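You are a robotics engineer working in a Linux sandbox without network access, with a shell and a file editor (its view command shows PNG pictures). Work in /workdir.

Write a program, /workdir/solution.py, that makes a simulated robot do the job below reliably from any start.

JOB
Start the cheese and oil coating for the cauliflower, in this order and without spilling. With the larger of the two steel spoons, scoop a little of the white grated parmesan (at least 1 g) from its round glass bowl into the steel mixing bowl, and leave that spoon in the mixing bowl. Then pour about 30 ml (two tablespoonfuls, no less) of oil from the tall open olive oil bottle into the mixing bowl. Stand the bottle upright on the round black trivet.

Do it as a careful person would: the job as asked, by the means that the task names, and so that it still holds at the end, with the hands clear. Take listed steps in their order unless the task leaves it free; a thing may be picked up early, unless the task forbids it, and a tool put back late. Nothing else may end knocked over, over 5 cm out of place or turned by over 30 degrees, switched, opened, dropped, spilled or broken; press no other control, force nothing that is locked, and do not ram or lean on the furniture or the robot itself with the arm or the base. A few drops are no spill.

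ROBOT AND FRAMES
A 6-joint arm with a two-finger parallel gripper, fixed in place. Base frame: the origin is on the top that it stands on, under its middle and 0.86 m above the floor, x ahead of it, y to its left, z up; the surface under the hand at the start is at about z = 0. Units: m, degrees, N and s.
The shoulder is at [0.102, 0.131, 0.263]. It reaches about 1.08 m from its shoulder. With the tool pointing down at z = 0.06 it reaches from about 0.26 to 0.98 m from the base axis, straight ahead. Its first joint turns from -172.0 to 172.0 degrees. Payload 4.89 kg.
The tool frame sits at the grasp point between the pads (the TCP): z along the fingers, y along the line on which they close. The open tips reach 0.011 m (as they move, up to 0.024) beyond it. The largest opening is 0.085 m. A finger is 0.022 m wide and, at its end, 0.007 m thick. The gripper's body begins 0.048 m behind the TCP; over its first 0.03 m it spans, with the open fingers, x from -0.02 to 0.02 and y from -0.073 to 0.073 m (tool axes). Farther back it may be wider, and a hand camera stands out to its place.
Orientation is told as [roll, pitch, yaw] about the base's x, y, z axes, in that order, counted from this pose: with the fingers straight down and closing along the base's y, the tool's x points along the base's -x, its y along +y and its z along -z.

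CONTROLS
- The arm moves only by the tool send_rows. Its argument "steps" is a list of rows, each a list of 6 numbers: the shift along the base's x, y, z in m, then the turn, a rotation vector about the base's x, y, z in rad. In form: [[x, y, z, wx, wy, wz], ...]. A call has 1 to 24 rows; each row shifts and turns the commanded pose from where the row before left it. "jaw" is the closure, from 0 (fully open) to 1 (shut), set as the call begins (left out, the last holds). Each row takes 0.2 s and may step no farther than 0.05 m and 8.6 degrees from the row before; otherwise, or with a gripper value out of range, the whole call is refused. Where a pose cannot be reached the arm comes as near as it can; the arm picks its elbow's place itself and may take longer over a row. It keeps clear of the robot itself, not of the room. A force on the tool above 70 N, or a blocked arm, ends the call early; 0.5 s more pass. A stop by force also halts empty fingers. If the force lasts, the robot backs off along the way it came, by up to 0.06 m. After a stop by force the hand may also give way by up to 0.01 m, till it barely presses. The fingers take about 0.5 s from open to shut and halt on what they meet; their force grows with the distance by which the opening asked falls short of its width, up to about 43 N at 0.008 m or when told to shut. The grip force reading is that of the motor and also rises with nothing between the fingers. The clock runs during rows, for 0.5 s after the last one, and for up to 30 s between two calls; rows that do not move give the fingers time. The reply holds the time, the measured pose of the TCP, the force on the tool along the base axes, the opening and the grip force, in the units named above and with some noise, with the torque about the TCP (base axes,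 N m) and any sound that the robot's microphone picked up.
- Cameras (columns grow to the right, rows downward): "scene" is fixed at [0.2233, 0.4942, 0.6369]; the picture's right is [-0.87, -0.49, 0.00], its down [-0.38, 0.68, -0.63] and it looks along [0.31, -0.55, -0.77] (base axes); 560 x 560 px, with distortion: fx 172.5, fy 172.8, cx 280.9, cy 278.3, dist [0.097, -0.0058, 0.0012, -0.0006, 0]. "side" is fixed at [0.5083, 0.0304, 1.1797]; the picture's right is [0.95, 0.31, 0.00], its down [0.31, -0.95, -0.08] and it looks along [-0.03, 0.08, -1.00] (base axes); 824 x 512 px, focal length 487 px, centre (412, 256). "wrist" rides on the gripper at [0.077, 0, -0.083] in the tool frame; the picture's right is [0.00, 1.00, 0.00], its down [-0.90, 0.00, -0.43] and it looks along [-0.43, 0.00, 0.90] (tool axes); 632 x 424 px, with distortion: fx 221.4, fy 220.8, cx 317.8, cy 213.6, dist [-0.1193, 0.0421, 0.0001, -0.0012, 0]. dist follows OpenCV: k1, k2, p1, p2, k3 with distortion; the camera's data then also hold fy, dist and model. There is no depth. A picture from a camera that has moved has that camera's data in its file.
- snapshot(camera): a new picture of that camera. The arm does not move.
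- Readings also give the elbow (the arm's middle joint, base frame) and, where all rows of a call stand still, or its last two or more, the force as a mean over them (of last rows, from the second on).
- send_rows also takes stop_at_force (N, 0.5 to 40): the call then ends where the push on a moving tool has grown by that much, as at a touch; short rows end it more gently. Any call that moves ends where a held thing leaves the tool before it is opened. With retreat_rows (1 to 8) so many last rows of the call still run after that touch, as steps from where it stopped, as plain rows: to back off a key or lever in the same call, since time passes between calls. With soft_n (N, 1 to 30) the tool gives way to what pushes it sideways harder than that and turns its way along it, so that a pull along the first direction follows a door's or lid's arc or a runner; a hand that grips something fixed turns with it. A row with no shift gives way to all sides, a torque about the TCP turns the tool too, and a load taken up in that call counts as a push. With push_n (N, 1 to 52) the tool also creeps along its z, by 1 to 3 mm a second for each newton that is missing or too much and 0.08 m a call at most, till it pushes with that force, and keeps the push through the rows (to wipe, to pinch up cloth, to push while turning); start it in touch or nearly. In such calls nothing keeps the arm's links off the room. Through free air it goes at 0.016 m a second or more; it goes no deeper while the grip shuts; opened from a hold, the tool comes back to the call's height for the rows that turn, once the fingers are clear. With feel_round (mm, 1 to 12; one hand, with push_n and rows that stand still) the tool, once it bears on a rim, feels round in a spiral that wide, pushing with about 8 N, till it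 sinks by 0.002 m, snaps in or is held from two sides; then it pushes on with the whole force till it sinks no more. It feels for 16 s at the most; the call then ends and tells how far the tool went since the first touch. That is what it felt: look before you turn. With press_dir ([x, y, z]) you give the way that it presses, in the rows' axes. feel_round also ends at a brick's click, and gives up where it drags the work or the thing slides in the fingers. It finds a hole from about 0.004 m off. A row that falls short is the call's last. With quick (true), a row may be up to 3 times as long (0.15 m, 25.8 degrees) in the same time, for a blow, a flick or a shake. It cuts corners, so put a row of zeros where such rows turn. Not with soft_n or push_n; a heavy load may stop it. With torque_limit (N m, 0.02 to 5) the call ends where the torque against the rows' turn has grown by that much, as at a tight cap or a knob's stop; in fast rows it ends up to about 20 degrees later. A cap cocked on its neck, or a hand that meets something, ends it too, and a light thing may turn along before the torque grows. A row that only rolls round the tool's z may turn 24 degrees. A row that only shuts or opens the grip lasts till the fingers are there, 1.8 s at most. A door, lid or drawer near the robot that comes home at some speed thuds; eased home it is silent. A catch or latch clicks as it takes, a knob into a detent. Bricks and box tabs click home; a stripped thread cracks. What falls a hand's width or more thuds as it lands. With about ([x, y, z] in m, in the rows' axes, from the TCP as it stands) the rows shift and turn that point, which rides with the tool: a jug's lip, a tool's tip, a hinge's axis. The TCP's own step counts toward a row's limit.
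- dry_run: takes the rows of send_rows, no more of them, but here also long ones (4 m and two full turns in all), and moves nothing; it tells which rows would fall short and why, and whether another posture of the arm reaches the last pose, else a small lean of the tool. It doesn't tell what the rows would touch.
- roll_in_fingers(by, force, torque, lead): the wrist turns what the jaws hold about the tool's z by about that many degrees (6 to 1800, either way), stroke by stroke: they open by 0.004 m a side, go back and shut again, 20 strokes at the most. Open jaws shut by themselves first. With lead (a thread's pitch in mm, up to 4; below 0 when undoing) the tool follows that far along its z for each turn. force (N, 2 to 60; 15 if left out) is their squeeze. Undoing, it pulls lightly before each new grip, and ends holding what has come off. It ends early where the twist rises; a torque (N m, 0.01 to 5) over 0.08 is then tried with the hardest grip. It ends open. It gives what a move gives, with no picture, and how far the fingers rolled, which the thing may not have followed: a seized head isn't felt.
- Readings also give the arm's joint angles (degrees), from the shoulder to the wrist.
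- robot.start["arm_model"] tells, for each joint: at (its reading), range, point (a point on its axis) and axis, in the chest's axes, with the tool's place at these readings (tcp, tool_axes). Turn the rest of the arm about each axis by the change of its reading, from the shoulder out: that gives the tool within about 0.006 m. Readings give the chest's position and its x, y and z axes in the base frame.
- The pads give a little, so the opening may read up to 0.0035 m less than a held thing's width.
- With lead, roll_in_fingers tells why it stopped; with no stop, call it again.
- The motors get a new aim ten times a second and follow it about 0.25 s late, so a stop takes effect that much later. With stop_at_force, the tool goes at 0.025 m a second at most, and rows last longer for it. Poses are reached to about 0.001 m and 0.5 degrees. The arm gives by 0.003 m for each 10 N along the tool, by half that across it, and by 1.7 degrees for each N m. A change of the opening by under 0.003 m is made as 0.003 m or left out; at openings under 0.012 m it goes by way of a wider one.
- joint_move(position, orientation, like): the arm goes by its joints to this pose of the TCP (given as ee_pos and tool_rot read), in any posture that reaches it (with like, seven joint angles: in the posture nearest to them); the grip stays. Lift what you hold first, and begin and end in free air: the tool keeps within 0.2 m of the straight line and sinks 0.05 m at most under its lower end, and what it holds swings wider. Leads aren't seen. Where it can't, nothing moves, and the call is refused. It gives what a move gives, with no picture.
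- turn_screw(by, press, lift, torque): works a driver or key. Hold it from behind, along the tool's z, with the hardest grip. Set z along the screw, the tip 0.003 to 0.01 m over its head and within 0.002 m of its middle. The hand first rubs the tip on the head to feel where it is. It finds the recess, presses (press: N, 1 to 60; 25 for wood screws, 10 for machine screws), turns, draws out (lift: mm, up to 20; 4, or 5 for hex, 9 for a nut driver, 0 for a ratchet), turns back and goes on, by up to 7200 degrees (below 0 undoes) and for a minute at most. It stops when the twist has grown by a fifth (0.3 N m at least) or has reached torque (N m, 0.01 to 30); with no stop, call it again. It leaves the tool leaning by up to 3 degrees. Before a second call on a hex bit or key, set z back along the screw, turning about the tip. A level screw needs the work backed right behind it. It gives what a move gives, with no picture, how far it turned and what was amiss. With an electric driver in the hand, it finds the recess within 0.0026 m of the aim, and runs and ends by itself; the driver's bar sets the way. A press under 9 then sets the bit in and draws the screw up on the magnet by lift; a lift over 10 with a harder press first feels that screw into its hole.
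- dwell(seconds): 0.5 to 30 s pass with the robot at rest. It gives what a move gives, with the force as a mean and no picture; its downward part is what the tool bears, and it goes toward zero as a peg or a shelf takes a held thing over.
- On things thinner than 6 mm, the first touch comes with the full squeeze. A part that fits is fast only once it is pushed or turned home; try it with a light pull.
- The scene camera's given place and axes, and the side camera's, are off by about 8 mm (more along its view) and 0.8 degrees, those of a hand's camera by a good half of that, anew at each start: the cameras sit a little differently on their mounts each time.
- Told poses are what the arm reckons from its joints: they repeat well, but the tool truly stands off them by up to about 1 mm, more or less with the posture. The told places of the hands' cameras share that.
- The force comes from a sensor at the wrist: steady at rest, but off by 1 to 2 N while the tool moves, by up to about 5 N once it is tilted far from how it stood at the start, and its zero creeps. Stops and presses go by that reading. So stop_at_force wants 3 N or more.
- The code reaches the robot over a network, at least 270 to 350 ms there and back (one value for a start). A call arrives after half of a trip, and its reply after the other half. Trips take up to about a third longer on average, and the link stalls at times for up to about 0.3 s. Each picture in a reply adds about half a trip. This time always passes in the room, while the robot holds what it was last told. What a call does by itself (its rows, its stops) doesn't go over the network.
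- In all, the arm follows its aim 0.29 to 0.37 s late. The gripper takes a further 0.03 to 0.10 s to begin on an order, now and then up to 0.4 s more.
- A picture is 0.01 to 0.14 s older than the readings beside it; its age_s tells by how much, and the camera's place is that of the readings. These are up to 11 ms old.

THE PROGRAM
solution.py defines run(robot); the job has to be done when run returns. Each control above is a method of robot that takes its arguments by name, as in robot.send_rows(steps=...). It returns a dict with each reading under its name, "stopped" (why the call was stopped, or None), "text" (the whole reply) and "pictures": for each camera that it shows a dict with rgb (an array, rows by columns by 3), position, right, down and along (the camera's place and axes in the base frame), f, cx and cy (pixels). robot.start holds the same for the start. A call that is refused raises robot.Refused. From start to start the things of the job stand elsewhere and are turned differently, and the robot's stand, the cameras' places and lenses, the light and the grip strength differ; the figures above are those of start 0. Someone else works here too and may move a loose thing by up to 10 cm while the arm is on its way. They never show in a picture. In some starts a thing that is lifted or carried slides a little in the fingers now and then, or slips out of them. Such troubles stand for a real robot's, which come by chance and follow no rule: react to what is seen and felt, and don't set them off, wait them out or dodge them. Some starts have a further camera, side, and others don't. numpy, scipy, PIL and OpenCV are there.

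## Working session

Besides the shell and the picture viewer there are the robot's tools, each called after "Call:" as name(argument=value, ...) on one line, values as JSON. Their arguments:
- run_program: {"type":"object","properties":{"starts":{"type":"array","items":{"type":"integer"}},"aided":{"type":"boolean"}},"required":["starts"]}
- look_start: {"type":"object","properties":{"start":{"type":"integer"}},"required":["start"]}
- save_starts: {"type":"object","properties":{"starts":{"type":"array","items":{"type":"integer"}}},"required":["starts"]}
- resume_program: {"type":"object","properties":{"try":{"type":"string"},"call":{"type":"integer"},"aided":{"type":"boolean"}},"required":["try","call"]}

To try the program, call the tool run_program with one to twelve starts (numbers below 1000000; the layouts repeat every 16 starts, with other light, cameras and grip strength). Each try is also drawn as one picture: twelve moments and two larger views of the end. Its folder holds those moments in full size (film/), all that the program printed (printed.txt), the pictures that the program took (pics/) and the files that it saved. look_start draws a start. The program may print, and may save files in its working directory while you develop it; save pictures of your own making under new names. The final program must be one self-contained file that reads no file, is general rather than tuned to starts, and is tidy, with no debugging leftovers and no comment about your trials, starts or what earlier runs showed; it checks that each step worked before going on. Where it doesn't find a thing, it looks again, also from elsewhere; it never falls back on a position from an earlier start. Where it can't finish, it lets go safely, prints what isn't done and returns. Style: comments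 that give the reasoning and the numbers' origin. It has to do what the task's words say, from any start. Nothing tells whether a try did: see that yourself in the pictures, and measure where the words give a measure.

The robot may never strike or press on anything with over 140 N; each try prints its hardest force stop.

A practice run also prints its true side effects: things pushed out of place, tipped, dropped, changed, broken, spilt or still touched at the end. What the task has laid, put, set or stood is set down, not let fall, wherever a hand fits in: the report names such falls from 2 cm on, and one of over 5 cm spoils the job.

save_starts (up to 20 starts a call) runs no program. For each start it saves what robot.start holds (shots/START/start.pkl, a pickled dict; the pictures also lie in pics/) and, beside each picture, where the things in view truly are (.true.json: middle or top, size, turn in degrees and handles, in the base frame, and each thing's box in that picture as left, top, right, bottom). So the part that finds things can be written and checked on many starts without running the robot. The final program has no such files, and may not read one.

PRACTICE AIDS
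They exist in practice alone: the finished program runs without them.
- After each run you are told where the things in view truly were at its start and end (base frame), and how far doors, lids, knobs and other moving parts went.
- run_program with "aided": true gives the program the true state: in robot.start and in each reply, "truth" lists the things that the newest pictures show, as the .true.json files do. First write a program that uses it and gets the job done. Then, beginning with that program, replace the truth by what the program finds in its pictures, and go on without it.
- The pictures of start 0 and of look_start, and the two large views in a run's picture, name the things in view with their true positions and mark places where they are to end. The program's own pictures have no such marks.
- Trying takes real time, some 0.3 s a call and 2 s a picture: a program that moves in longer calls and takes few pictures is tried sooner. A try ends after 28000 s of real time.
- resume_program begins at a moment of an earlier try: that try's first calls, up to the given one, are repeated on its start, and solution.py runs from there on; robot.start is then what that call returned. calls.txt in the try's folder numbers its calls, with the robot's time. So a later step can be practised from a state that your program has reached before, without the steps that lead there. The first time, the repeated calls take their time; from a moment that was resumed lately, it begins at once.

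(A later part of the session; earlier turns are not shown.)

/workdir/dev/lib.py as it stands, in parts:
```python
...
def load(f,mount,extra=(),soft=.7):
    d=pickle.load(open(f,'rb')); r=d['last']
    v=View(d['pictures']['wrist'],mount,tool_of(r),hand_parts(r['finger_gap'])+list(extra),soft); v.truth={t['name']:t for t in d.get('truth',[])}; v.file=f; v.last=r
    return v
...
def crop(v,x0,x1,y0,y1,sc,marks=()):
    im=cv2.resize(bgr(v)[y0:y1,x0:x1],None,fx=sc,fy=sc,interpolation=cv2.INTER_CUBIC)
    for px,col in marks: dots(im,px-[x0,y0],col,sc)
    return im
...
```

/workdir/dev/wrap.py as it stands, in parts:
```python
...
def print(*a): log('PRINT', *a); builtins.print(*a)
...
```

Call:
run_program(starts=[417,423,424,425,427,428,429,430,431,432,433,442])

```text
start 417: the program ran to its end; ended at 338 s after 184 calls; force stops 0; side effects: none; picture: runs/042_start417/film.png
truly, at the start (base frame, m): spoon middle [0.376, -0.484, 0.009], turned -54.0 degrees; parmesan bowl middle [0.377, 0.103, 0.022], turned -45.0 degrees; small mixing bowl middle [0.21, -0.305, 0.039], turned -33.0 degrees; olive oil bottle middle [0.659, -0.671, 0.144], turned -125.0 degrees; trivet middle [0.533, -0.329, 0.009], turned -46.0 degrees; glass oil cup middle [0.551, -0.086, 0.022], turned -45.0 degrees; butter pat middle [0.472, -0.002, 0.016]; butter pat middle [0.47, 0.031, 0.022]; butter bowl middle [0.459, 0.008, 0.021], turned -45.0 degrees; butter pat middle [0.442, 0.008, 0.011]; garlic dish middle [0.645, -0.184, 0.012], turned -47.0 degrees; seasoning dish middle [0.424, -0.238, 0.012], turned -46.0 degrees; pepper dish middle [0.344, -0.149, 0.012], turned -45.0 degrees
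truly, at the end (base frame, m): spoon middle [0.183, -0.338, 0.058], turned 43.0 degrees; parmesan bowl middle [0.377, 0.103, 0.022], turned -45.0 degrees; small mixing bowl middle [0.21, -0.305, 0.039], turned -33.0 degrees; olive oil bottle middle [0.539, -0.328, 0.162], turned -125.0 degrees; trivet middle [0.533, -0.329, 0.009], turned -46.0 degrees; seasoning dish middle [0.424, -0.238, 0.012], turned -46.0 degrees; pepper dish middle [0.344, -0.149, 0.012], turned -45.0 degrees; glass oil cup middle [0.551, -0.086, 0.022], turned -45.0 degrees; garlic dish middle [0.645, -0.184, 0.012], turned -47.0 degrees; salt dish middle [0.269, -0.071, 0.012], turned -46.0 degrees; butter pat middle [0.472, -0.002, 0.016]; butter bowl middle [0.459, 0.008, 0.021], turned -45.0 degrees; butter pat middle [0.442, 0.008, 0.011]; butter pat middle [0.47, 0.031, 0.022]; teaspoon middle [0.675, -0.498, 0.007], turned -41.0 degrees; lid middle [0.573, -0.643, 0.01], turned -45.0 degrees
truly, parts that move: dial turns from 0 (shut) to 355 (open) degrees: 0 at the start, 0 to 0 on the way, 0 at the end
Trying again: the fingers shut to 0 mm, which is not the spoon
Done, with about 2.3 g of cheese and 34 ml of oil as the camera gauges them.

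start 423: the program ran to its end; ended at 531 s after 279 calls; force stops 0; side effects: none; picture: runs/042_start423/film.png
truly, at the start (base frame, m): spoon middle [0.7, -0.605, 0.009], turned -97.0 degrees; parmesan bowl middle [0.66, -0.038, 0.022], turned -45.0 degrees; small mixing bowl middle [0.448, -0.487, 0.039], turned 83.0 degrees; olive oil bottle middle [0.79, -0.723, 0.144], turned 108.0 degrees; trivet middle [0.884, -0.473, 0.009], turned -45.0 degrees
truly, at the end (base frame, m): spoon middle [0.483, -0.512, 0.057], turned 137.0 degrees; parmesan bowl middle [0.66, -0.038, 0.022], turned -45.0 degrees; small mixing bowl middle [0.448, -0.487, 0.039], turned 83.0 degrees; olive oil bottle middle [0.886, -0.475, 0.162], turned 148.0 degrees; trivet middle [0.884, -0.473, 0.009], turned -45.0 degrees; seasoning dish middle [0.707, -0.379, 0.012], turned -46.0 degrees; garlic dish middle [0.928, -0.325, 0.012], turned -47.0 degrees; glass oil cup middle [0.834, -0.228, 0.022], turned -45.0 degrees; pepper dish middle [0.627, -0.29, 0.012], turned -45.0 degrees; butter pat middle [0.755, -0.143, 0.016]; butter bowl middle [0.742, -0.133, 0.021], turned -45.0 degrees; butter pat middle [0.725, -0.133, 0.011]; butter pat middle [0.753, -0.11, 0.022]; salt dish middle [0.552, -0.212, 0.012], turned -46.0 degrees; teaspoon middle [0.958, -0.64, 0.007], turned -41.0 degrees; lid middle [0.856, -0.785, 0.01], turned -45.0 degrees
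truly, parts that move: dial turns from 0 (shut) to 355 (open) degrees: 0 at the start, 0 to 0 on the way, 0 at the end
Done, with about 2.2 g of cheese and 34 ml of oil as the camera gauges them.

start 424: the program ran to its end; ended at 289 s after 159 calls; force stops 0; side effects: none; picture: runs/042_start424/film.png
truly, at the start (base frame, m): spoon middle [0.885, -0.063, 0.009], turned 45.0 degrees; parmesan bowl middle [0.495, 0.321, 0.022], turned 180.0 degrees; small mixing bowl middle [0.664, -0.049, 0.039], turned 127.0 degrees; olive oil bottle middle [1.035, -0.063, 0.144], turned -114.0 degrees; trivet middle [0.948, 0.185, 0.009], turned -179.0 degrees; pepper dish middle [0.648, 0.188, 0.012], turned 0.0 degrees; salt dish middle [0.54, 0.19, 0.012], turned -1.0 degrees
truly, at the end (base frame, m): spoon middle [0.72, -0.105, 0.057], turned 70.0 degrees; parmesan bowl middle [0.495, 0.321, 0.022], turned 180.0 degrees; small mixing bowl middle [0.735, -0.065, 0.039], turned 126.0 degrees; olive oil bottle middle [0.947, 0.185, 0.162], turned -79.0 degrees; trivet middle [0.948, 0.185, 0.009], turned -179.0 degrees; seasoning dish middle [0.768, 0.182, 0.012], turned -1.0 degrees; pepper dish middle [0.648, 0.188, 0.012], turned 0.0 degrees; garlic dish middle [0.887, 0.376, 0.012], turned -3.0 degrees; glass oil cup middle [0.751, 0.378, 0.022], turned 0.0 degrees; salt dish middle [0.54, 0.19, 0.012], turned -1.0 degrees; teaspoon middle [1.13, 0.175, 0.007], turned 4.0 degrees; butter pat middle [0.635, 0.382, 0.016]; butter bowl middle [0.619, 0.38, 0.021], turned 0.0 degrees; butter pat middle [0.607, 0.369, 0.011]; lid middle [1.16, 0.0, 0.01], turned 0.0 degrees; butter pat middle [0.611, 0.404, 0.022]
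Done, with about 2.2 g of cheese and 35 ml of oil as the camera gauges them.

start 425: the program ran to its end; ended at 613 s after 312 calls; force stops 0; side effects: none; picture: runs/042_start425/film.png
truly, at the start (base frame, m): spoon middle [0.649, -0.491, 0.009], turned -65.0 degrees; parmesan bowl middle [0.624, -0.003, 0.022], turned -45.0 degrees; small mixing bowl middle [0.468, -0.37, 0.039], turned 25.0 degrees; olive oil bottle middle [0.729, -0.734, 0.144], turned -122.0 degrees; trivet middle [0.849, -0.438, 0.009], turned -45.0 degrees; salt dish middle [0.517, -0.177, 0.012], turned -46.0 degrees; pepper dish middle [0.591, -0.255, 0.012], turned -45.0 degrees; cauliflower middle [0.51, 0.092, 0.052], turned -45.0 degrees; butter pat middle [0.69, -0.097, 0.011]; butter bowl middle [0.706, -0.098, 0.021], turned -45.0 degrees; butter pat middle [0.72, -0.108, 0.016]; butter pat middle [0.718, -0.075, 0.022]; seasoning dish middle [0.672, -0.344, 0.012], turned -46.0 degrees
truly, at the end (base frame, m): spoon middle [0.439, -0.403, 0.058], turned 54.0 degrees; parmesan bowl middle [0.624, -0.003, 0.022], turned -45.0 degrees; small mixing bowl middle [0.468, -0.37, 0.039], turned 25.0 degrees; olive oil bottle middle [0.848, -0.435, 0.162], turned -118.0 degrees; trivet middle [0.849, -0.438, 0.009], turned -45.0 degrees; seasoning dish middle [0.672, -0.344, 0.012], turned -46.0 degrees; garlic dish middle [0.893, -0.29, 0.012], turned -47.0 degrees; glass oil cup middle [0.799, -0.192, 0.022], turned -45.0 degrees; pepper dish middle [0.591, -0.255, 0.012], turned -45.0 degrees; butter pat middle [0.72, -0.108, 0.016]; butter bowl middle [0.706, -0.098, 0.021], turned -45.0 degrees; butter pat middle [0.69, -0.097, 0.011];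 butter pat middle [0.718, -0.075, 0.022]; salt dish middle [0.517, -0.177, 0.012], turned -46.0 degrees; teaspoon middle [0.923, -0.604, 0.007], turned -41.0 degrees; lid middle [0.821, -0.749, 0.01], turned -45.0 degrees
truly, parts that move: dial turns from 0 (shut) to 355 (open) degrees: 0 at the start, 0 to 0 on the way, 0 at the end
Trying again: the spoon sits badly in the fingers
Trying again: the bottle has slid in the fingers
Trying again: the bottle has slid in the fingers
Done, with about 2.0 g of cheese and 35 ml of oil as the camera gauges them.

start 427: the program ran to its end; ended at 438 s after 230 calls; force stops 0; side effects: none; picture: runs/042_start427/film.png
truly, at the start (base frame, m): spoon middle [0.639, -0.529, 0.009], turned -123.0 degrees; parmesan bowl middle [0.66, -0.038, 0.022], turned -45.0 degrees; small mixing bowl middle [0.51, -0.398, 0.039], turned 73.0 degrees; olive oil bottle middle [0.727, -0.789, 0.144], turned -28.0 degrees; trivet middle [0.884, -0.473, 0.009], turned -45.0 degrees; cauliflower middle [0.545, 0.057, 0.052], turned -45.0 degrees; salt dish middle [0.552, -0.212, 0.012], turned -46.0 degrees; steel pot middle [0.247, 0.297, 0.139], turned -45.0 degrees
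truly, at the end (base frame, m): spoon middle [0.544, -0.369, 0.058], turned -140.0 degrees; parmesan bowl middle [0.66, -0.038, 0.022], turned -45.0 degrees; small mixing bowl middle [0.51, -0.398, 0.039], turned 73.0 degrees; olive oil bottle middle [0.889, -0.477, 0.162], turned -43.0 degrees; trivet middle [0.884, -0.473, 0.009], turned -45.0 degrees; seasoning dish middle [0.707, -0.379, 0.012], turned -46.0 degrees; glass oil cup middle [0.834, -0.228, 0.022], turned -45.0 degrees; garlic dish middle [0.928, -0.325, 0.012], turned -47.0 degrees; pepper dish middle [0.627, -0.29, 0.012], turned -45.0 degrees; butter pat middle [0.755, -0.143, 0.016]; butter bowl middle [0.742, -0.133, 0.021], turned -45.0 degrees; butter pat middle [0.725, -0.133, 0.011]; butter pat middle [0.753, -0.11, 0.022]; salt dish middle [0.552, -0.212, 0.012], turned -46.0 degrees; teaspoon middle [0.958, -0.64, 0.007], turned -41.0 degrees
truly, parts that move: dial turns from 0 (shut) to 355 (open) degrees: 0 at the start, 0 to 0 on the way, 0 at the end
Done, with about 3.1 g of cheese and 36 ml of oil as the camera gauges them.

start 428: the program ran to its end; ended at 333 s after 172 calls; force stops 0; side effects: none; picture: runs/042_start428/film.png
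truly, at the start (base frame, m): spoon middle [0.68, 0.001, 0.009], turned -23.0 degrees; parmesan bowl middle [0.188, 0.353, 0.022], turned 1.0 degrees; small mixing bowl middle [0.391, -0.103, 0.039], turned 123.0 degrees; olive oil bottle middle [0.852, 0.194, 0.144], turned -104.0 degrees; trivet middle [0.66, 0.19, 0.009], turned 0.0 degrees; seasoning dish middle [0.468, 0.132, 0.012], turned -1.0 degrees; glass oil cup middle [0.451, 0.328, 0.022], turned 0.0 degrees; pepper dish middle [0.348, 0.138, 0.012], turned 0.0 degrees; garlic dish middle [0.587, 0.326, 0.012], turned -3.0 degrees; butter pat middle [0.335, 0.332, 0.016]; butter bowl middle [0.319, 0.33, 0.021], turned 0.0 degrees; butter pat middle [0.311, 0.354, 0.022]; butter pat middle [0.307, 0.319, 0.011]
truly, at the end (base frame, m): spoon middle [0.355, -0.126, 0.058], turned 31.0 degrees; parmesan bowl middle [0.188, 0.353, 0.022], turned 1.0 degrees; small mixing bowl middle [0.391, -0.103, 0.039], turned 123.0 degrees; olive oil bottle middle [0.661, 0.189, 0.162], turned -75.0 degrees; trivet middle [0.66, 0.19, 0.009], turned 0.0 degrees; seasoning dish middle [0.468, 0.132, 0.012], turned -1.0 degrees; garlic dish middle [0.587, 0.326, 0.012], turned -3.0 degrees; pepper dish middle [0.348, 0.138, 0.012], turned 0.0 degrees; glass oil cup middle [0.451, 0.328, 0.022], turned 0.0 degrees; butter pat middle [0.335, 0.332, 0.016]; teaspoon middle [0.83, 0.125, 0.007], turned 4.0 degrees; butter bowl middle [0.319, 0.33, 0.021], turned 0.0 degrees; butter pat middle [0.307, 0.319, 0.011]; salt dish middle [0.24, 0.14, 0.012], turned -1.0 degrees; butter pat middle [0.311, 0.354, 0.022]; lid middle [0.86, -0.05, 0.01], turned 0.0 degrees
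truly, parts that move: dial turns from 0 (shut) to 355 (open) degrees: 0 at the start, 0 to 0 on the way, 0 at the end
Done, with about 4.0 g of cheese and 37 ml of oil as the camera gauges them.

start 429: the program ran to its end; ended at 336 s after 174 calls; force stops 0; side effects: none; picture: runs/042_start429/film.png
truly, at the start (base frame, m): spoon middle [0.356, -0.52, 0.009], turned -136.0 degrees; parmesan bowl middle [0.386, 0.109, 0.022], turned -42.0 degrees; small mixing bowl middle [0.208, -0.311, 0.039], turned 166.0 degrees; olive oil bottle middle [0.751, -0.423, 0.144], turned -43.0 degrees; trivet middle [0.521, -0.364, 0.009], turned 49.0 degrees
truly, at the end (base frame, m): spoon middle [0.18, -0.344, 0.058], turned 44.0 degrees; parmesan bowl middle [0.386, 0.109, 0.022], turned -43.0 degrees; small mixing bowl middle [0.208, -0.311, 0.039], turned 166.0 degrees; olive oil bottle middle [0.52, -0.367, 0.162], turned -59.0 degrees; trivet middle [0.521, -0.364, 0.009], turned 49.0 degrees; seasoning dish middle [0.424, -0.238, 0.012], turned -46.0 degrees; pepper dish middle [0.344, -0.149, 0.012], turned -45.0 degrees; glass oil cup middle [0.551, -0.087, 0.022], turned -45.0 degrees; garlic dish middle [0.645, -0.184, 0.012], turned -48.0 degrees; butter pat middle [0.472, -0.002, 0.016]; butter bowl middle [0.459, 0.008, 0.021], turned -45.0 degrees; butter pat middle [0.442, 0.008, 0.011]; salt dish middle [0.269, -0.071, 0.012], turned -46.0 degrees; butter pat middle [0.47, 0.031, 0.022]; teaspoon middle [0.675, -0.499, 0.007], turned -41.0 degrees; lid middle [0.573, -0.643, 0.01], turned -45.0 degrees
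truly, parts that move: dial turns from 0 (shut) to 355 (open) degrees: 0 at the start, 0 to 0 on the way, 0 at the end
Done, with about 1.9 g of cheese and 37 ml of oil as the camera gauges them.

start 430: the program ran to its end; ended at 309 s after 160 calls; force stops 0; side effects: none; picture: runs/042_start430/film.png
truly, at the start (base frame, m): spoon middle [0.688, -0.581, 0.009], turned 139.0 degrees; parmesan bowl middle [0.695, -0.073, 0.022], turned -45.0 degrees; small mixing bowl middle [0.458, -0.516, 0.039], turned -142.0 degrees; olive oil bottle middle [0.719, -0.798, 0.144], turned 115.0 degrees; trivet middle [0.919, -0.509, 0.009], turned -45.0 degrees; cauliflower middle [0.581, 0.022, 0.052], turned -45.0 degrees; steel pot middle [0.283, 0.262, 0.139], turned -45.0 degrees; hot plate dial middle [0.204, 0.141, 0.032], turned to -0.0 degrees (shut 0.0, open -240.0); hot plate middle [0.282, 0.261, 0.037], turned -45.0 degrees; salt dish middle [0.587, -0.247, 0.012], turned -46.0 degrees; dial middle [0.742, 0.248, 0.048], turned to 0.0 degrees (shut 0.0, open 355.0)
truly, at the end (base frame, m): spoon middle [0.473, -0.556, 0.058], turned 116.0 degrees; parmesan bowl middle [0.695, -0.073, 0.022], turned -45.0 degrees; small mixing bowl middle [0.458, -0.516, 0.039], turned -142.0 degrees; olive oil bottle middle [0.92, -0.51, 0.162], turned 149.0 degrees; trivet middle [0.919, -0.509, 0.009], turned -45.0 degrees; seasoning dish middle [0.743, -0.415, 0.012], turned -46.0 degrees; garlic dish middle [0.964, -0.361, 0.012], turned -47.0 degrees; glass oil cup middle [0.869, -0.263, 0.022], turned -45.0 degrees; pepper dish middle [0.662, -0.325, 0.012], turned -45.0 degrees; butter pat middle [0.79, -0.178, 0.016]; butter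 bowl middle [0.777, -0.168, 0.021], turned -45.0 degrees; butter pat middle [0.761, -0.168, 0.011]; teaspoon middle [0.994, -0.675, 0.007], turned -41.0 degrees; butter pat middle [0.788, -0.146, 0.022]; salt dish middle [0.587, -0.247, 0.012], turned -46.0 degrees; lid middle [0.891, -0.82, 0.01], turned -45.0 degrees
truly, parts that move: hot plate dial turns from 0 (shut) to -240 (open) degrees: -0 at the start, -0 to -0 on the way, -0 at the end; dial turns from 0 (shut) to 355 (open) degrees: 0 at the start, 0 to 0 on the way, 0 at the end
Done, with about 2.4 g of cheese and 35 ml of oil as the camera gauges them.

start 431: the program ran to its end; ended at 317 s after 163 calls; force stops 0; side effects: none; picture: runs/042_start431/film.png
truly, at the start (base frame, m): spoon middle [0.603, 0.026, 0.009], turned 27.0 degrees; parmesan bowl middle [0.193, 0.34, 0.022], turned 0.0 degrees; small mixing bowl middle [0.386, -0.054, 0.039], turned -1.0 degrees; olive oil bottle middle [0.863, 0.039, 0.144], turned 17.0 degrees; trivet middle [0.66, 0.19, 0.009], turned 0.0 degrees; glass oil cup middle [0.451, 0.328, 0.022], turned 0.0 degrees; butter pat middle [0.311, 0.354, 0.022]; butter pat middle [0.335, 0.332, 0.016]; butter bowl middle [0.319, 0.33, 0.021], turned 0.0 degrees; butter pat middle [0.307, 0.319, 0.011]; garlic dish middle [0.587, 0.326, 0.012], turned -3.0 degrees; oven glove middle [0.239, 0.571, 0.014], turned 2.0 degrees; potted succulent middle [0.716, 0.598, 0.071], turned 0.0 degrees; seasoning dish middle [0.468, 0.132, 0.012], turned -1.0 degrees; pepper dish middle [0.348, 0.138, 0.012], turned 0.0 degrees
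truly, at the end (base frame, m): spoon middle [0.36, -0.09, 0.058], turned 46.0 degrees; parmesan bowl middle [0.193, 0.34, 0.022], turned 0.0 degrees; small mixing bowl middle [0.386, -0.054, 0.039], turned -1.0 degrees; olive oil bottle middle [0.66, 0.192, 0.162], turned 17.0 degrees; trivet middle [0.66, 0.19, 0.009], turned 0.0 degrees; seasoning dish middle [0.468, 0.132, 0.012], turned -1.0 degrees; pepper dish middle [0.348, 0.138, 0.012], turned 0.0 degrees; glass oil cup middle [0.451, 0.328, 0.022], turned 0.0 degrees; garlic dish middle [0.587, 0.326, 0.012], turned -3.0 degrees; butter pat middle [0.335, 0.332, 0.016]; salt dish middle [0.24, 0.14, 0.012], turned -1.0 degrees; butter bowl middle [0.319, 0.33, 0.021], turned 0.0 degrees; butter pat middle [0.307, 0.319, 0.011]; butter pat middle [0.311, 0.354, 0.022]; teaspoon middle [0.83, 0.125, 0.007], turned 4.0 degrees; lid middle [0.86, -0.05, 0.01], turned 0.0 degrees
Done, with about 2.1 g of cheese and 34 ml of oil as the camera gauges them.

start 432: the program ran to its end; ended at 306 s after 156 calls; force stops 0; side effects: none; picture: runs/042_start432/film.png
truly, at the start (base frame, m): spoon middle [0.63, -0.067, 0.009], turned -167.0 degrees; parmesan bowl middle [0.193, 0.34, 0.022], turned 0.0 degrees; small mixing bowl middle [0.411, -0.087, 0.039], turned -88.0 degrees; olive oil bottle middle [0.868, -0.128, 0.144], turned -15.0 degrees; trivet middle [0.65, 0.171, 0.009], turned -89.0 degrees
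truly, at the end (base frame, m): spoon middle [0.421, -0.129, 0.058], turned 98.0 degrees; parmesan bowl middle [0.193, 0.34, 0.022], turned 0.0 degrees; small mixing bowl middle [0.411, -0.087, 0.039], turned -88.0 degrees; olive oil bottle middle [0.647, 0.171, 0.162], turned 6.0 degrees; trivet middle [0.65, 0.171, 0.009], turned -89.0 degrees; seasoning dish middle [0.468, 0.132, 0.012], turned -1.0 degrees; garlic dish middle [0.587, 0.326, 0.012], turned -3.0 degrees; glass oil cup middle [0.451, 0.328, 0.022], turned 0.0 degrees; pepper dish middle [0.348, 0.138, 0.012], turned 0.0 degrees; butter pat middle [0.335, 0.332, 0.016]; butter bowl middle [0.319, 0.33, 0.021], turned 0.0 degrees; butter pat middle [0.307, 0.319, 0.011]; butter pat middle [0.311, 0.354, 0.022]; salt dish middle [0.24, 0.14, 0.012], turned -1.0 degrees; teaspoon middle [0.83, 0.125, 0.007], turned 4.0 degrees; lid middle [0.86, -0.05, 0.01], turned 0.0 degrees
Done, with about 3.4 g of cheese and 35 ml of oil as the camera gauges them.

start 433: the program ran to its end; ended at 376 s after 203 calls; force stops 0; side effects: none; picture: runs/042_start433/film.png
truly, at the start (base frame, m): spoon middle [0.375, -0.484, 0.009], turned -54.0 degrees; parmesan bowl middle [0.377, 0.103, 0.022], turned -45.0 degrees; small mixing bowl middle [0.21, -0.305, 0.039], turned -33.0 degrees; olive oil bottle middle [0.658, -0.671, 0.144], turned -125.0 degrees; trivet middle [0.532, -0.329, 0.009], turned -46.0 degrees
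truly, at the end (base frame, m): spoon middle [0.18, -0.337, 0.058], turned 58.0 degrees; parmesan bowl middle [0.377, 0.103, 0.022], turned -45.0 degrees; small mixing bowl middle [0.21, -0.305, 0.039], turned -33.0 degrees; olive oil bottle middle [0.534, -0.326, 0.162], turned -167.0 degrees; trivet middle [0.532, -0.329, 0.009], turned -46.0 degrees; seasoning dish middle [0.424, -0.238, 0.012], turned -46.0 degrees; glass oil cup middle [0.551, -0.087, 0.022], turned -45.0 degrees; pepper dish middle [0.344, -0.149, 0.012], turned -45.0 degrees; garlic dish middle [0.645, -0.184, 0.012], turned -48.0 degrees; butter pat middle [0.472, -0.002, 0.016]; butter bowl middle [0.459, 0.008, 0.021], turned -45.0 degrees; butter pat middle [0.442, 0.008, 0.011]; butter pat middle [0.47, 0.031, 0.022]; salt dish middle [0.269, -0.071, 0.012], turned -46.0 degrees; teaspoon middle [0.675, -0.499, 0.007], turned -41.0 degrees
truly, parts that move: dial turns from 0 (shut) to 355 (open) degrees: 0 at the start, 0 to 0 on the way, 0 at the end
Done, with about 2.1 g of cheese and 36 ml of oil as the camera gauges them.

start 442: the program ran to its end; ended at 323 s after 160 calls; force stops 0; side effects: none; picture: runs/042_start442/film.png
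truly, at the start (base frame, m): spoon middle [0.451, -0.52, 0.009], turned 20.0 degrees; parmesan bowl middle [0.377, 0.103, 0.022], turned -45.0 degrees; small mixing bowl middle [0.216, -0.286, 0.039], turned 167.0 degrees; olive oil bottle middle [0.637, -0.677, 0.144], turned 61.0 degrees; trivet middle [0.601, -0.332, 0.009], turned -45.0 degrees; seasoning dish middle [0.424, -0.238, 0.012], turned -46.0 degrees; pepper dish middle [0.344, -0.149, 0.012], turned -45.0 degrees
truly, at the end (base frame, m): spoon middle [0.187, -0.318, 0.057], turned 52.0 degrees; parmesan bowl middle [0.377, 0.103, 0.022], turned -45.0 degrees; small mixing bowl middle [0.216, -0.286, 0.039], turned 167.0 degrees; olive oil bottle middle [0.599, -0.33, 0.162], turned 58.0 degrees; trivet middle [0.601, -0.332, 0.009], turned -45.0 degrees; seasoning dish middle [0.424, -0.238, 0.012], turned -46.0 degrees; garlic dish middle [0.645, -0.184, 0.012], turned -47.0 degrees; glass oil cup middle [0.551, -0.086, 0.022], turned -45.0 degrees; pepper dish middle [0.344, -0.149, 0.012], turned -45.0 degrees; butter pat middle [0.472, -0.002, 0.016]; butter bowl middle [0.459, 0.008, 0.021], turned -45.0 degrees; butter pat middle [0.442, 0.008, 0.011]; salt dish middle [0.269, -0.071, 0.012], turned -46.0 degrees; butter pat middle [0.47, 0.031, 0.022]; teaspoon middle [0.675, -0.498, 0.007], turned -41.0 degrees; lid middle [0.573, -0.643, 0.01], turned -45.0 degrees
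truly, parts that move: dial turns from 0 (shut) to 355 (open) degrees: 0 at the start, 0 to 0 on the way, 0 at the end
Done, with about 2.0 g of cheese and 34 ml of oil as the camera gauges them.
```

```bash
cd /workdir; cat > dev/t135.py <<'E'
import glob,json,numpy as np
from PIL import Image,ImageDraw
B={417:(.21,-.305),423:(.448,-.487),424:(.735,-.065),425:(.468,-.37),427:(.51,-.398),428:(.391,-.103),429:(.208,-.311),430:(.458,-.516),431:(.386,-.054),432:(.411,-.087),433:(.21,-.305),442:(.216,-.286)}
W=Image.new('RGB',(4*380,3*380)); V=Image.new('RGB',(4*400,3*400))
for i,(s,b) in enumerate(B.items()):
    d0='/workdir/runs/042_start%d'%s; best=None
    for f in sorted(glob.glob(d0+'/pics/*_wrist.json'))[8:]:
        c=json.load(open(f)); d=np.array([*b,0.005])-c['position']; z=d@c['along']
        if c['along'][2]<-.7 and z>0 and np.hypot(*d[:2])<.13 and .17<np.linalg.norm(d)<.45:
            x,y=d@c['right']/z,d@c['down']/z; r=x*x+y*y; k=1+c['dist'][0]*r+c['dist'][1]*r*r
            u,v=c['cx']+c['f']*x*k,c['cy']+c['f']*y*k
            if 30<u<600 and 20<v<300: best=(f,u,v,c['f']*.05/z)
    f,u,v,h=best; im=Image.open(f[:-4]+'png').convert('RGB').crop((u-h,v-h,u+h,v+h)).resize((380,380),Image.BICUBIC)
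    ImageDraw.Draw(im).text((3,3),'%d %s'%(s,f[-14:-11]),fill='red'); W.paste(im,((i%4)*380,(i//4)*380))
    im=Image.open(sorted(glob.glob(d0+'/film/*.png'))[-1]).convert('RGB').crop((120,0,520,400))
    ImageDraw.Draw(im).text((3,3),str(s),fill='red'); V.paste(im,((i%4)*400,(i//4)*400))
W.save('/tmp/a.png'); V.save('/tmp/b.png')
E
python3 dev/t135.py
```

```text
(no output)
```

View /tmp/a.png

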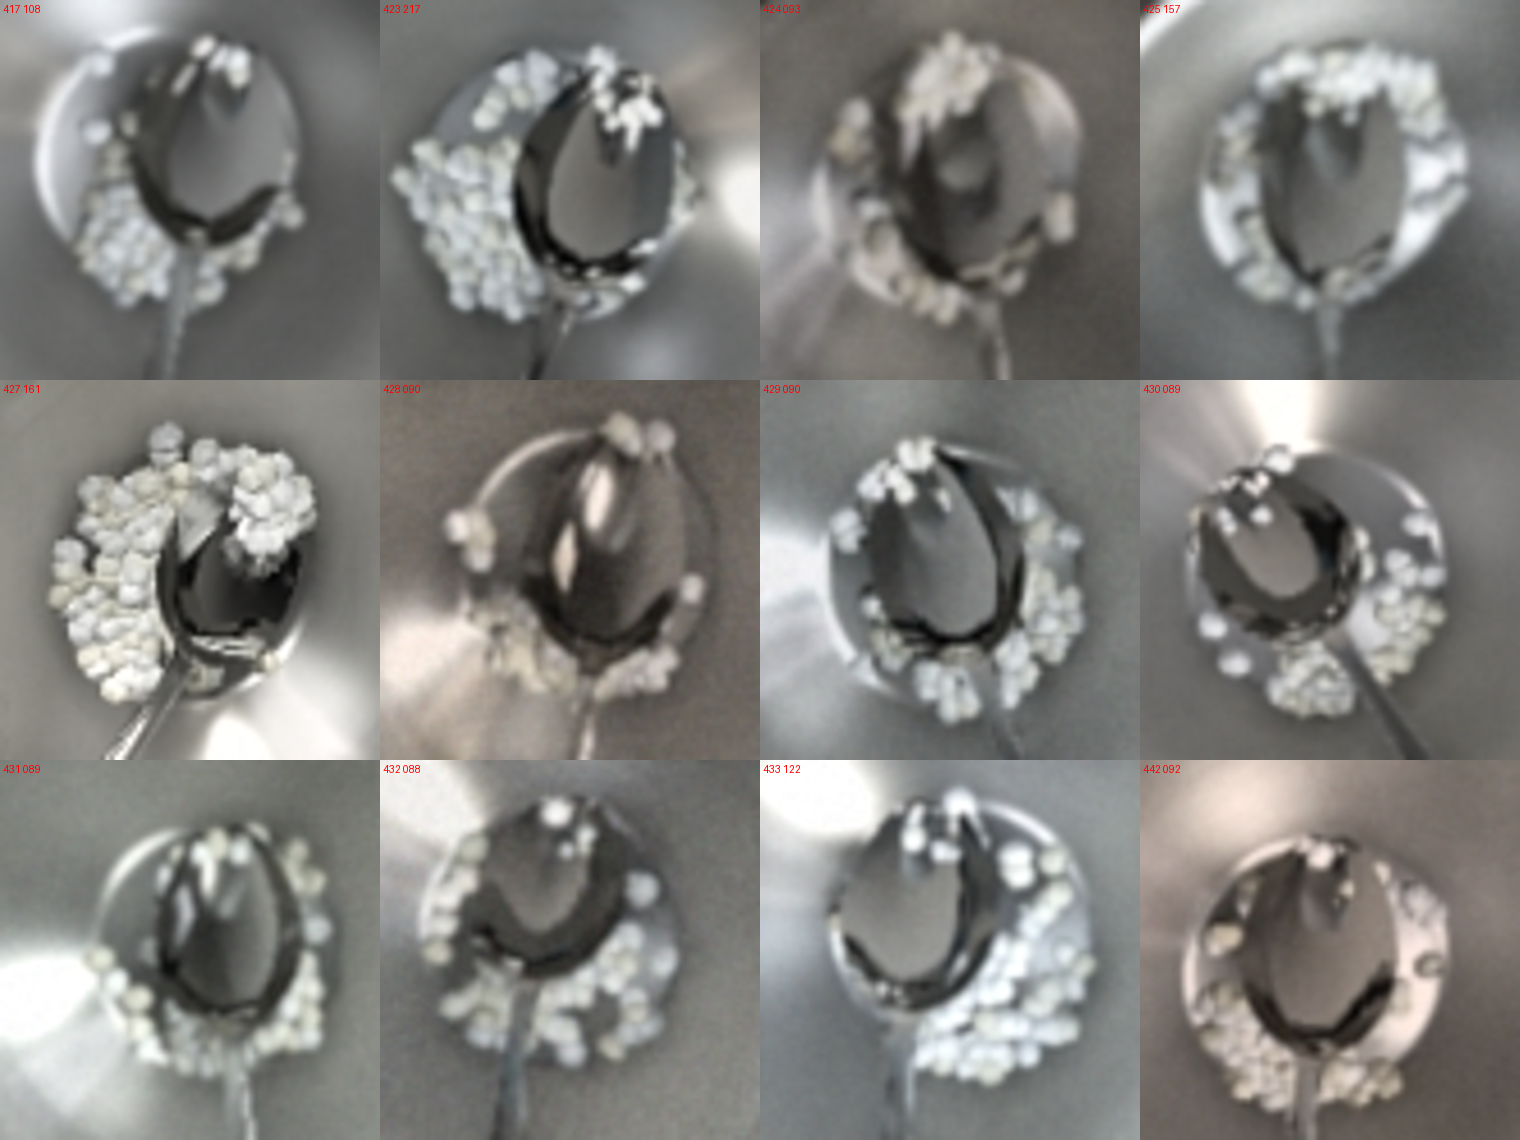

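View /tmp/b.png

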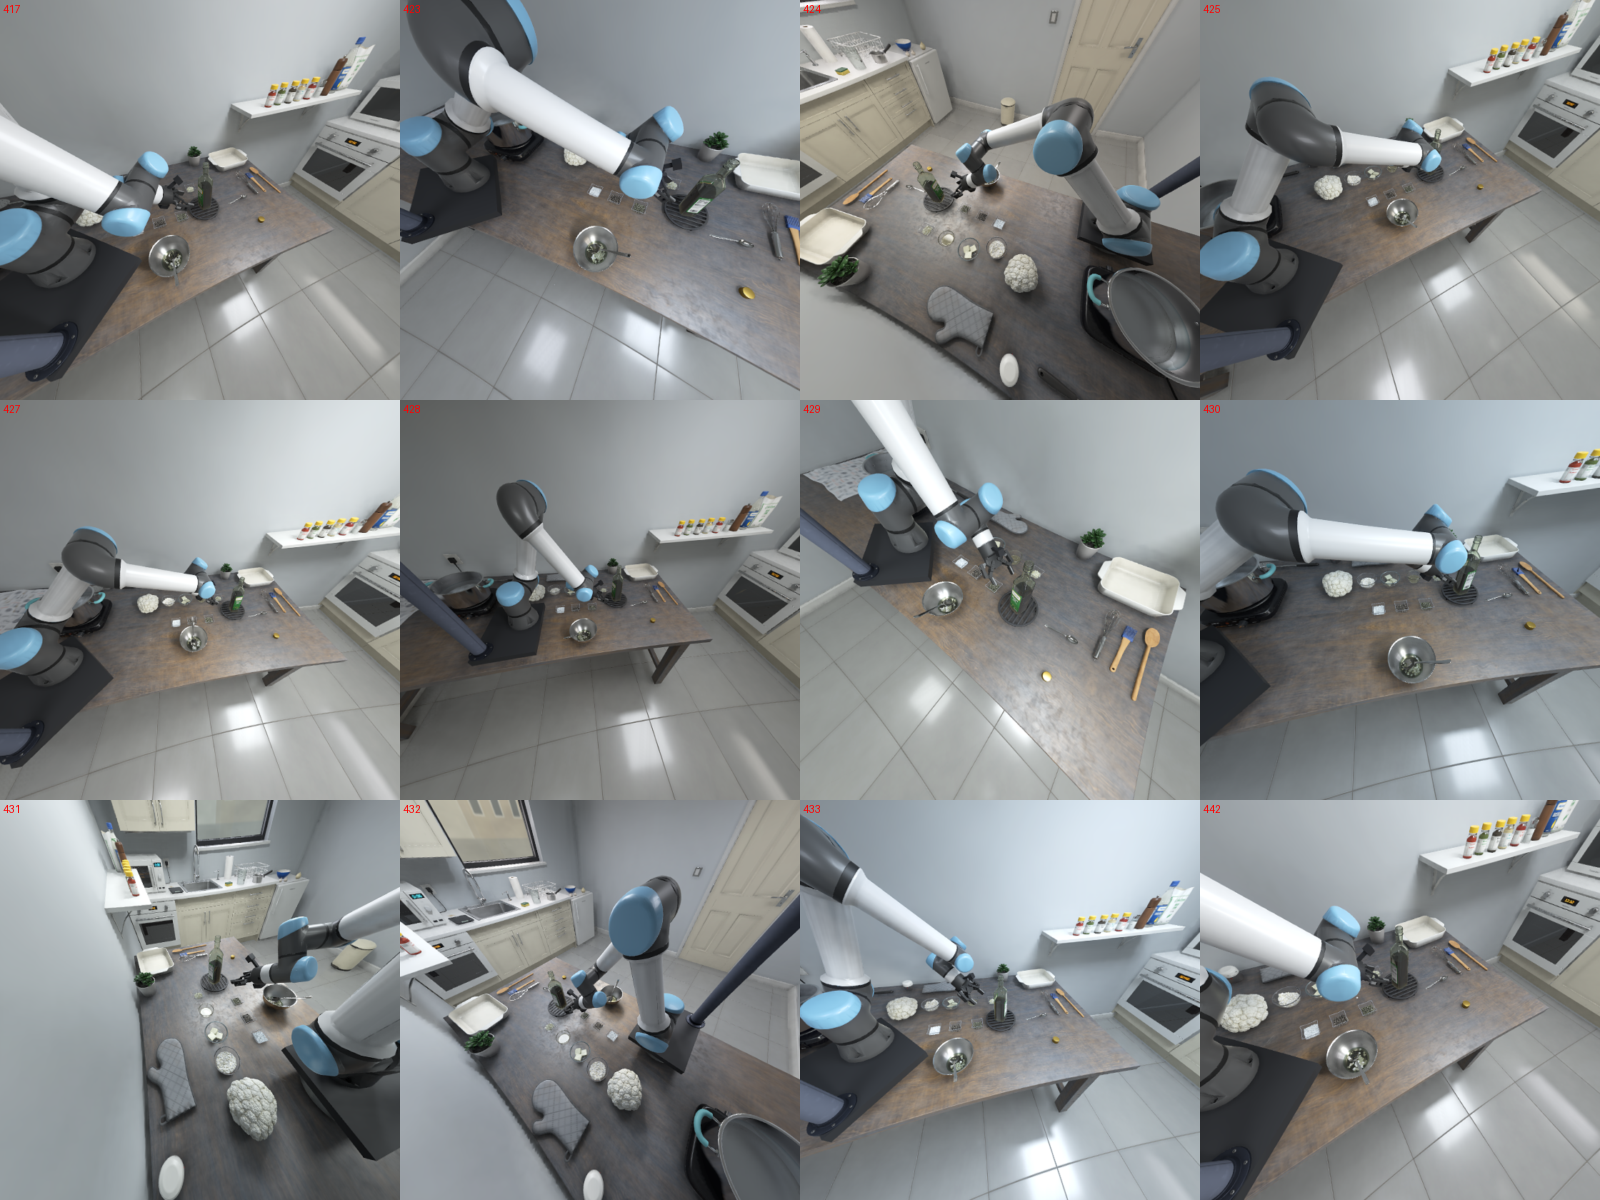

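View /workdir/runs/042_start424/film.png

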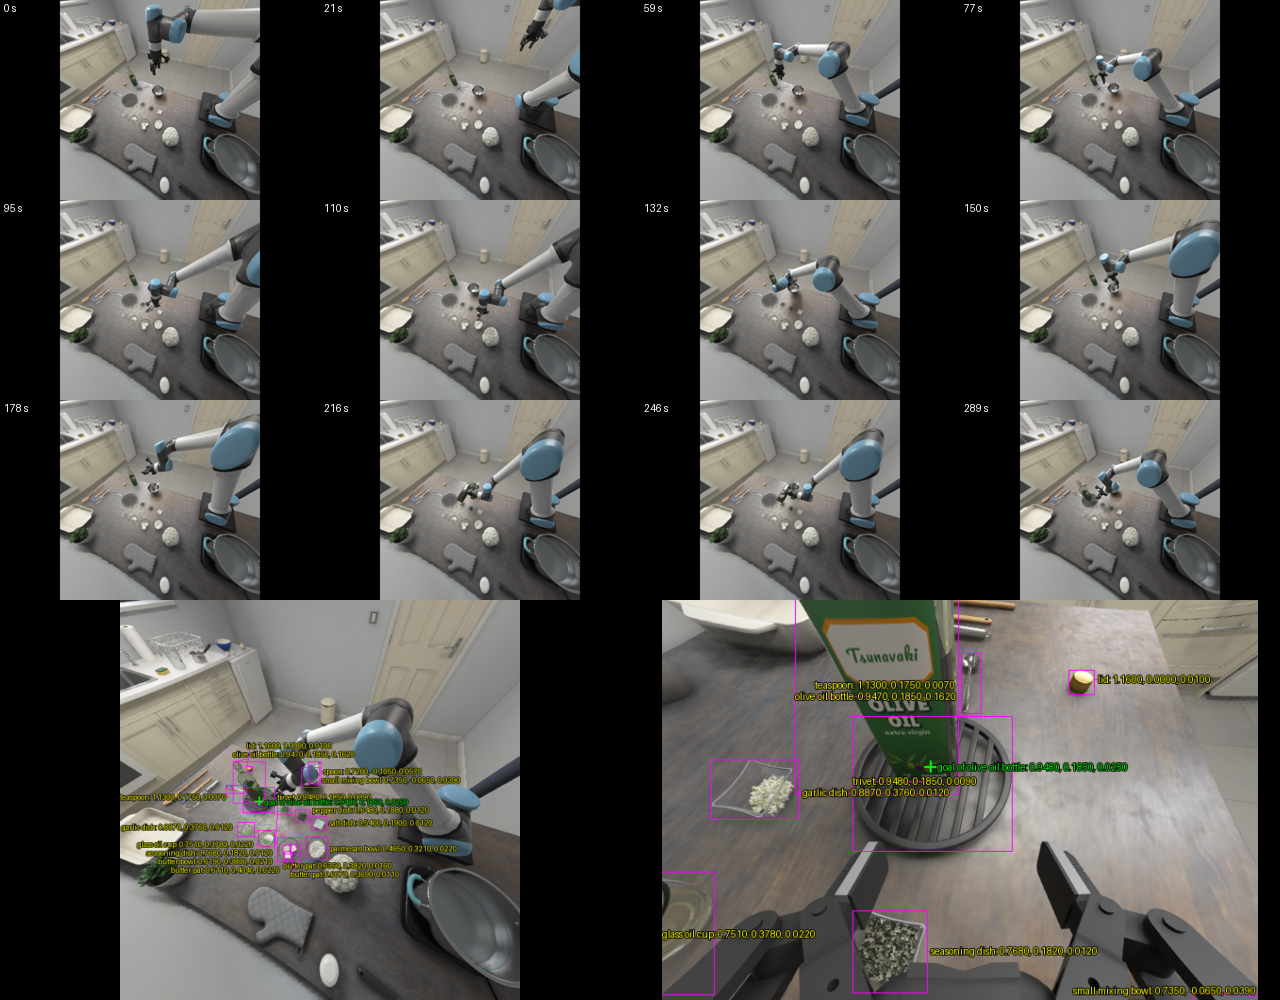

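```bash
cd /workdir; python3 - <<'E'
import glob
from PIL import Image,ImageDraw
L={428:90,424:93,431:89,442:92,429:90,430:89}
W=Image.new('RGB',(6*260,2*340))
for i,(s,n) in enumerate(L.items()):
    fs=[f for f in sorted(glob.glob('runs/042_start%d/pics/*_wrist.png'%s)) if int(f[-13:-10])<n]
    print(s,[f[-13:-10] for f in fs[-6:]])
    for j,f in enumerate((fs[-2],fs[-1]) if s not in (424,442) else (fs[-3],fs[-1])):
        im=Image.open(f).convert('RGB').crop((250,0,390,183)).resize((260,340),Image.LANCZOS); ImageDraw.Draw(im).text((3,3),'%d %s'%(s,f[-13:-10]),fill='red'); W.paste(im,(i*260,j*340))
W.save('/tmp/a.png')
E
```

```text
428 ['056', '060', '067', '074', '078', '083']
424 ['066', '070', '074', '079', '084', '086']
431 ['054', '059', '066', '071', '076', '081']
442 ['055', '060', '066', '075', '080', '085']
429 ['056', '061', '067', '072', '077', '082']
430 ['054', '059', '065', '072', '076', '081']
```

View /tmp/a.png

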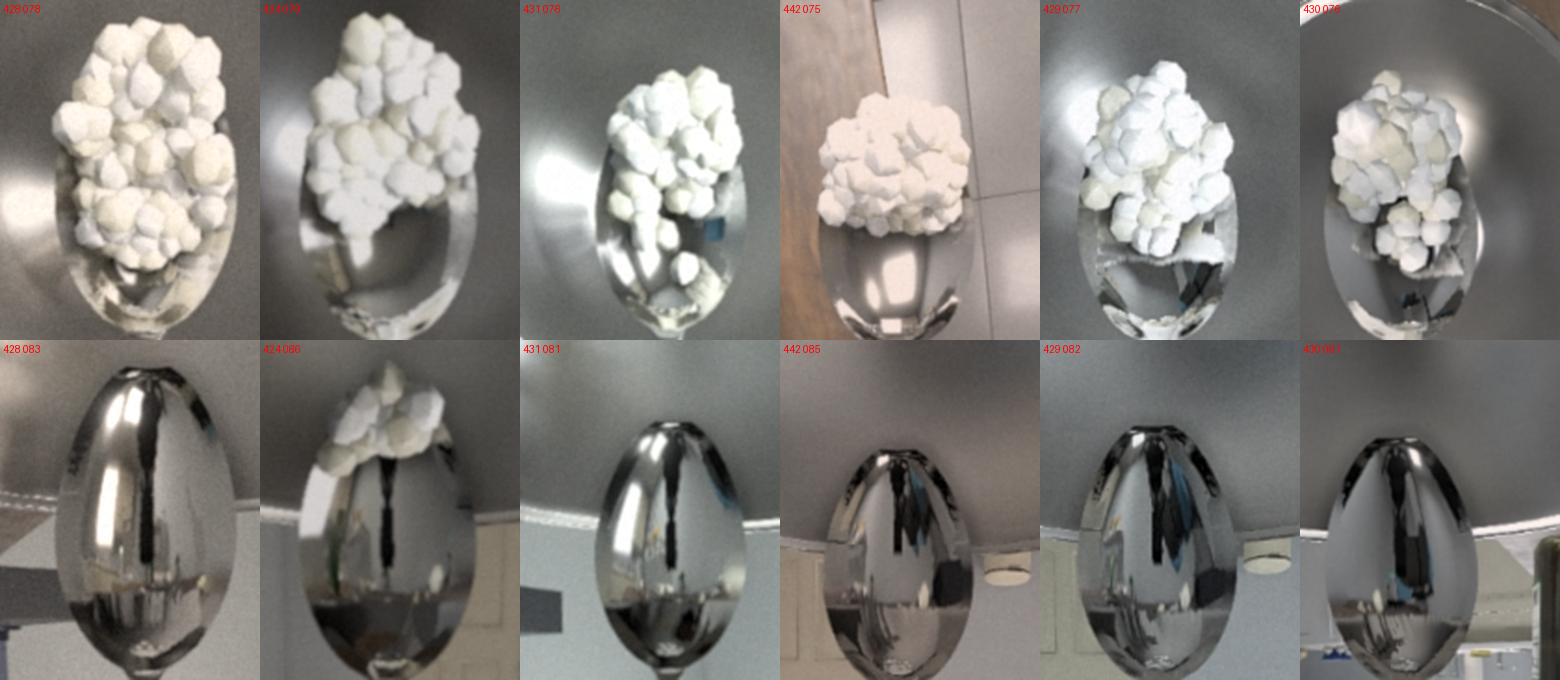

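```bash
cd /workdir; cmp solution.py dev/final_v16.py && echo same
```

```text
same
```

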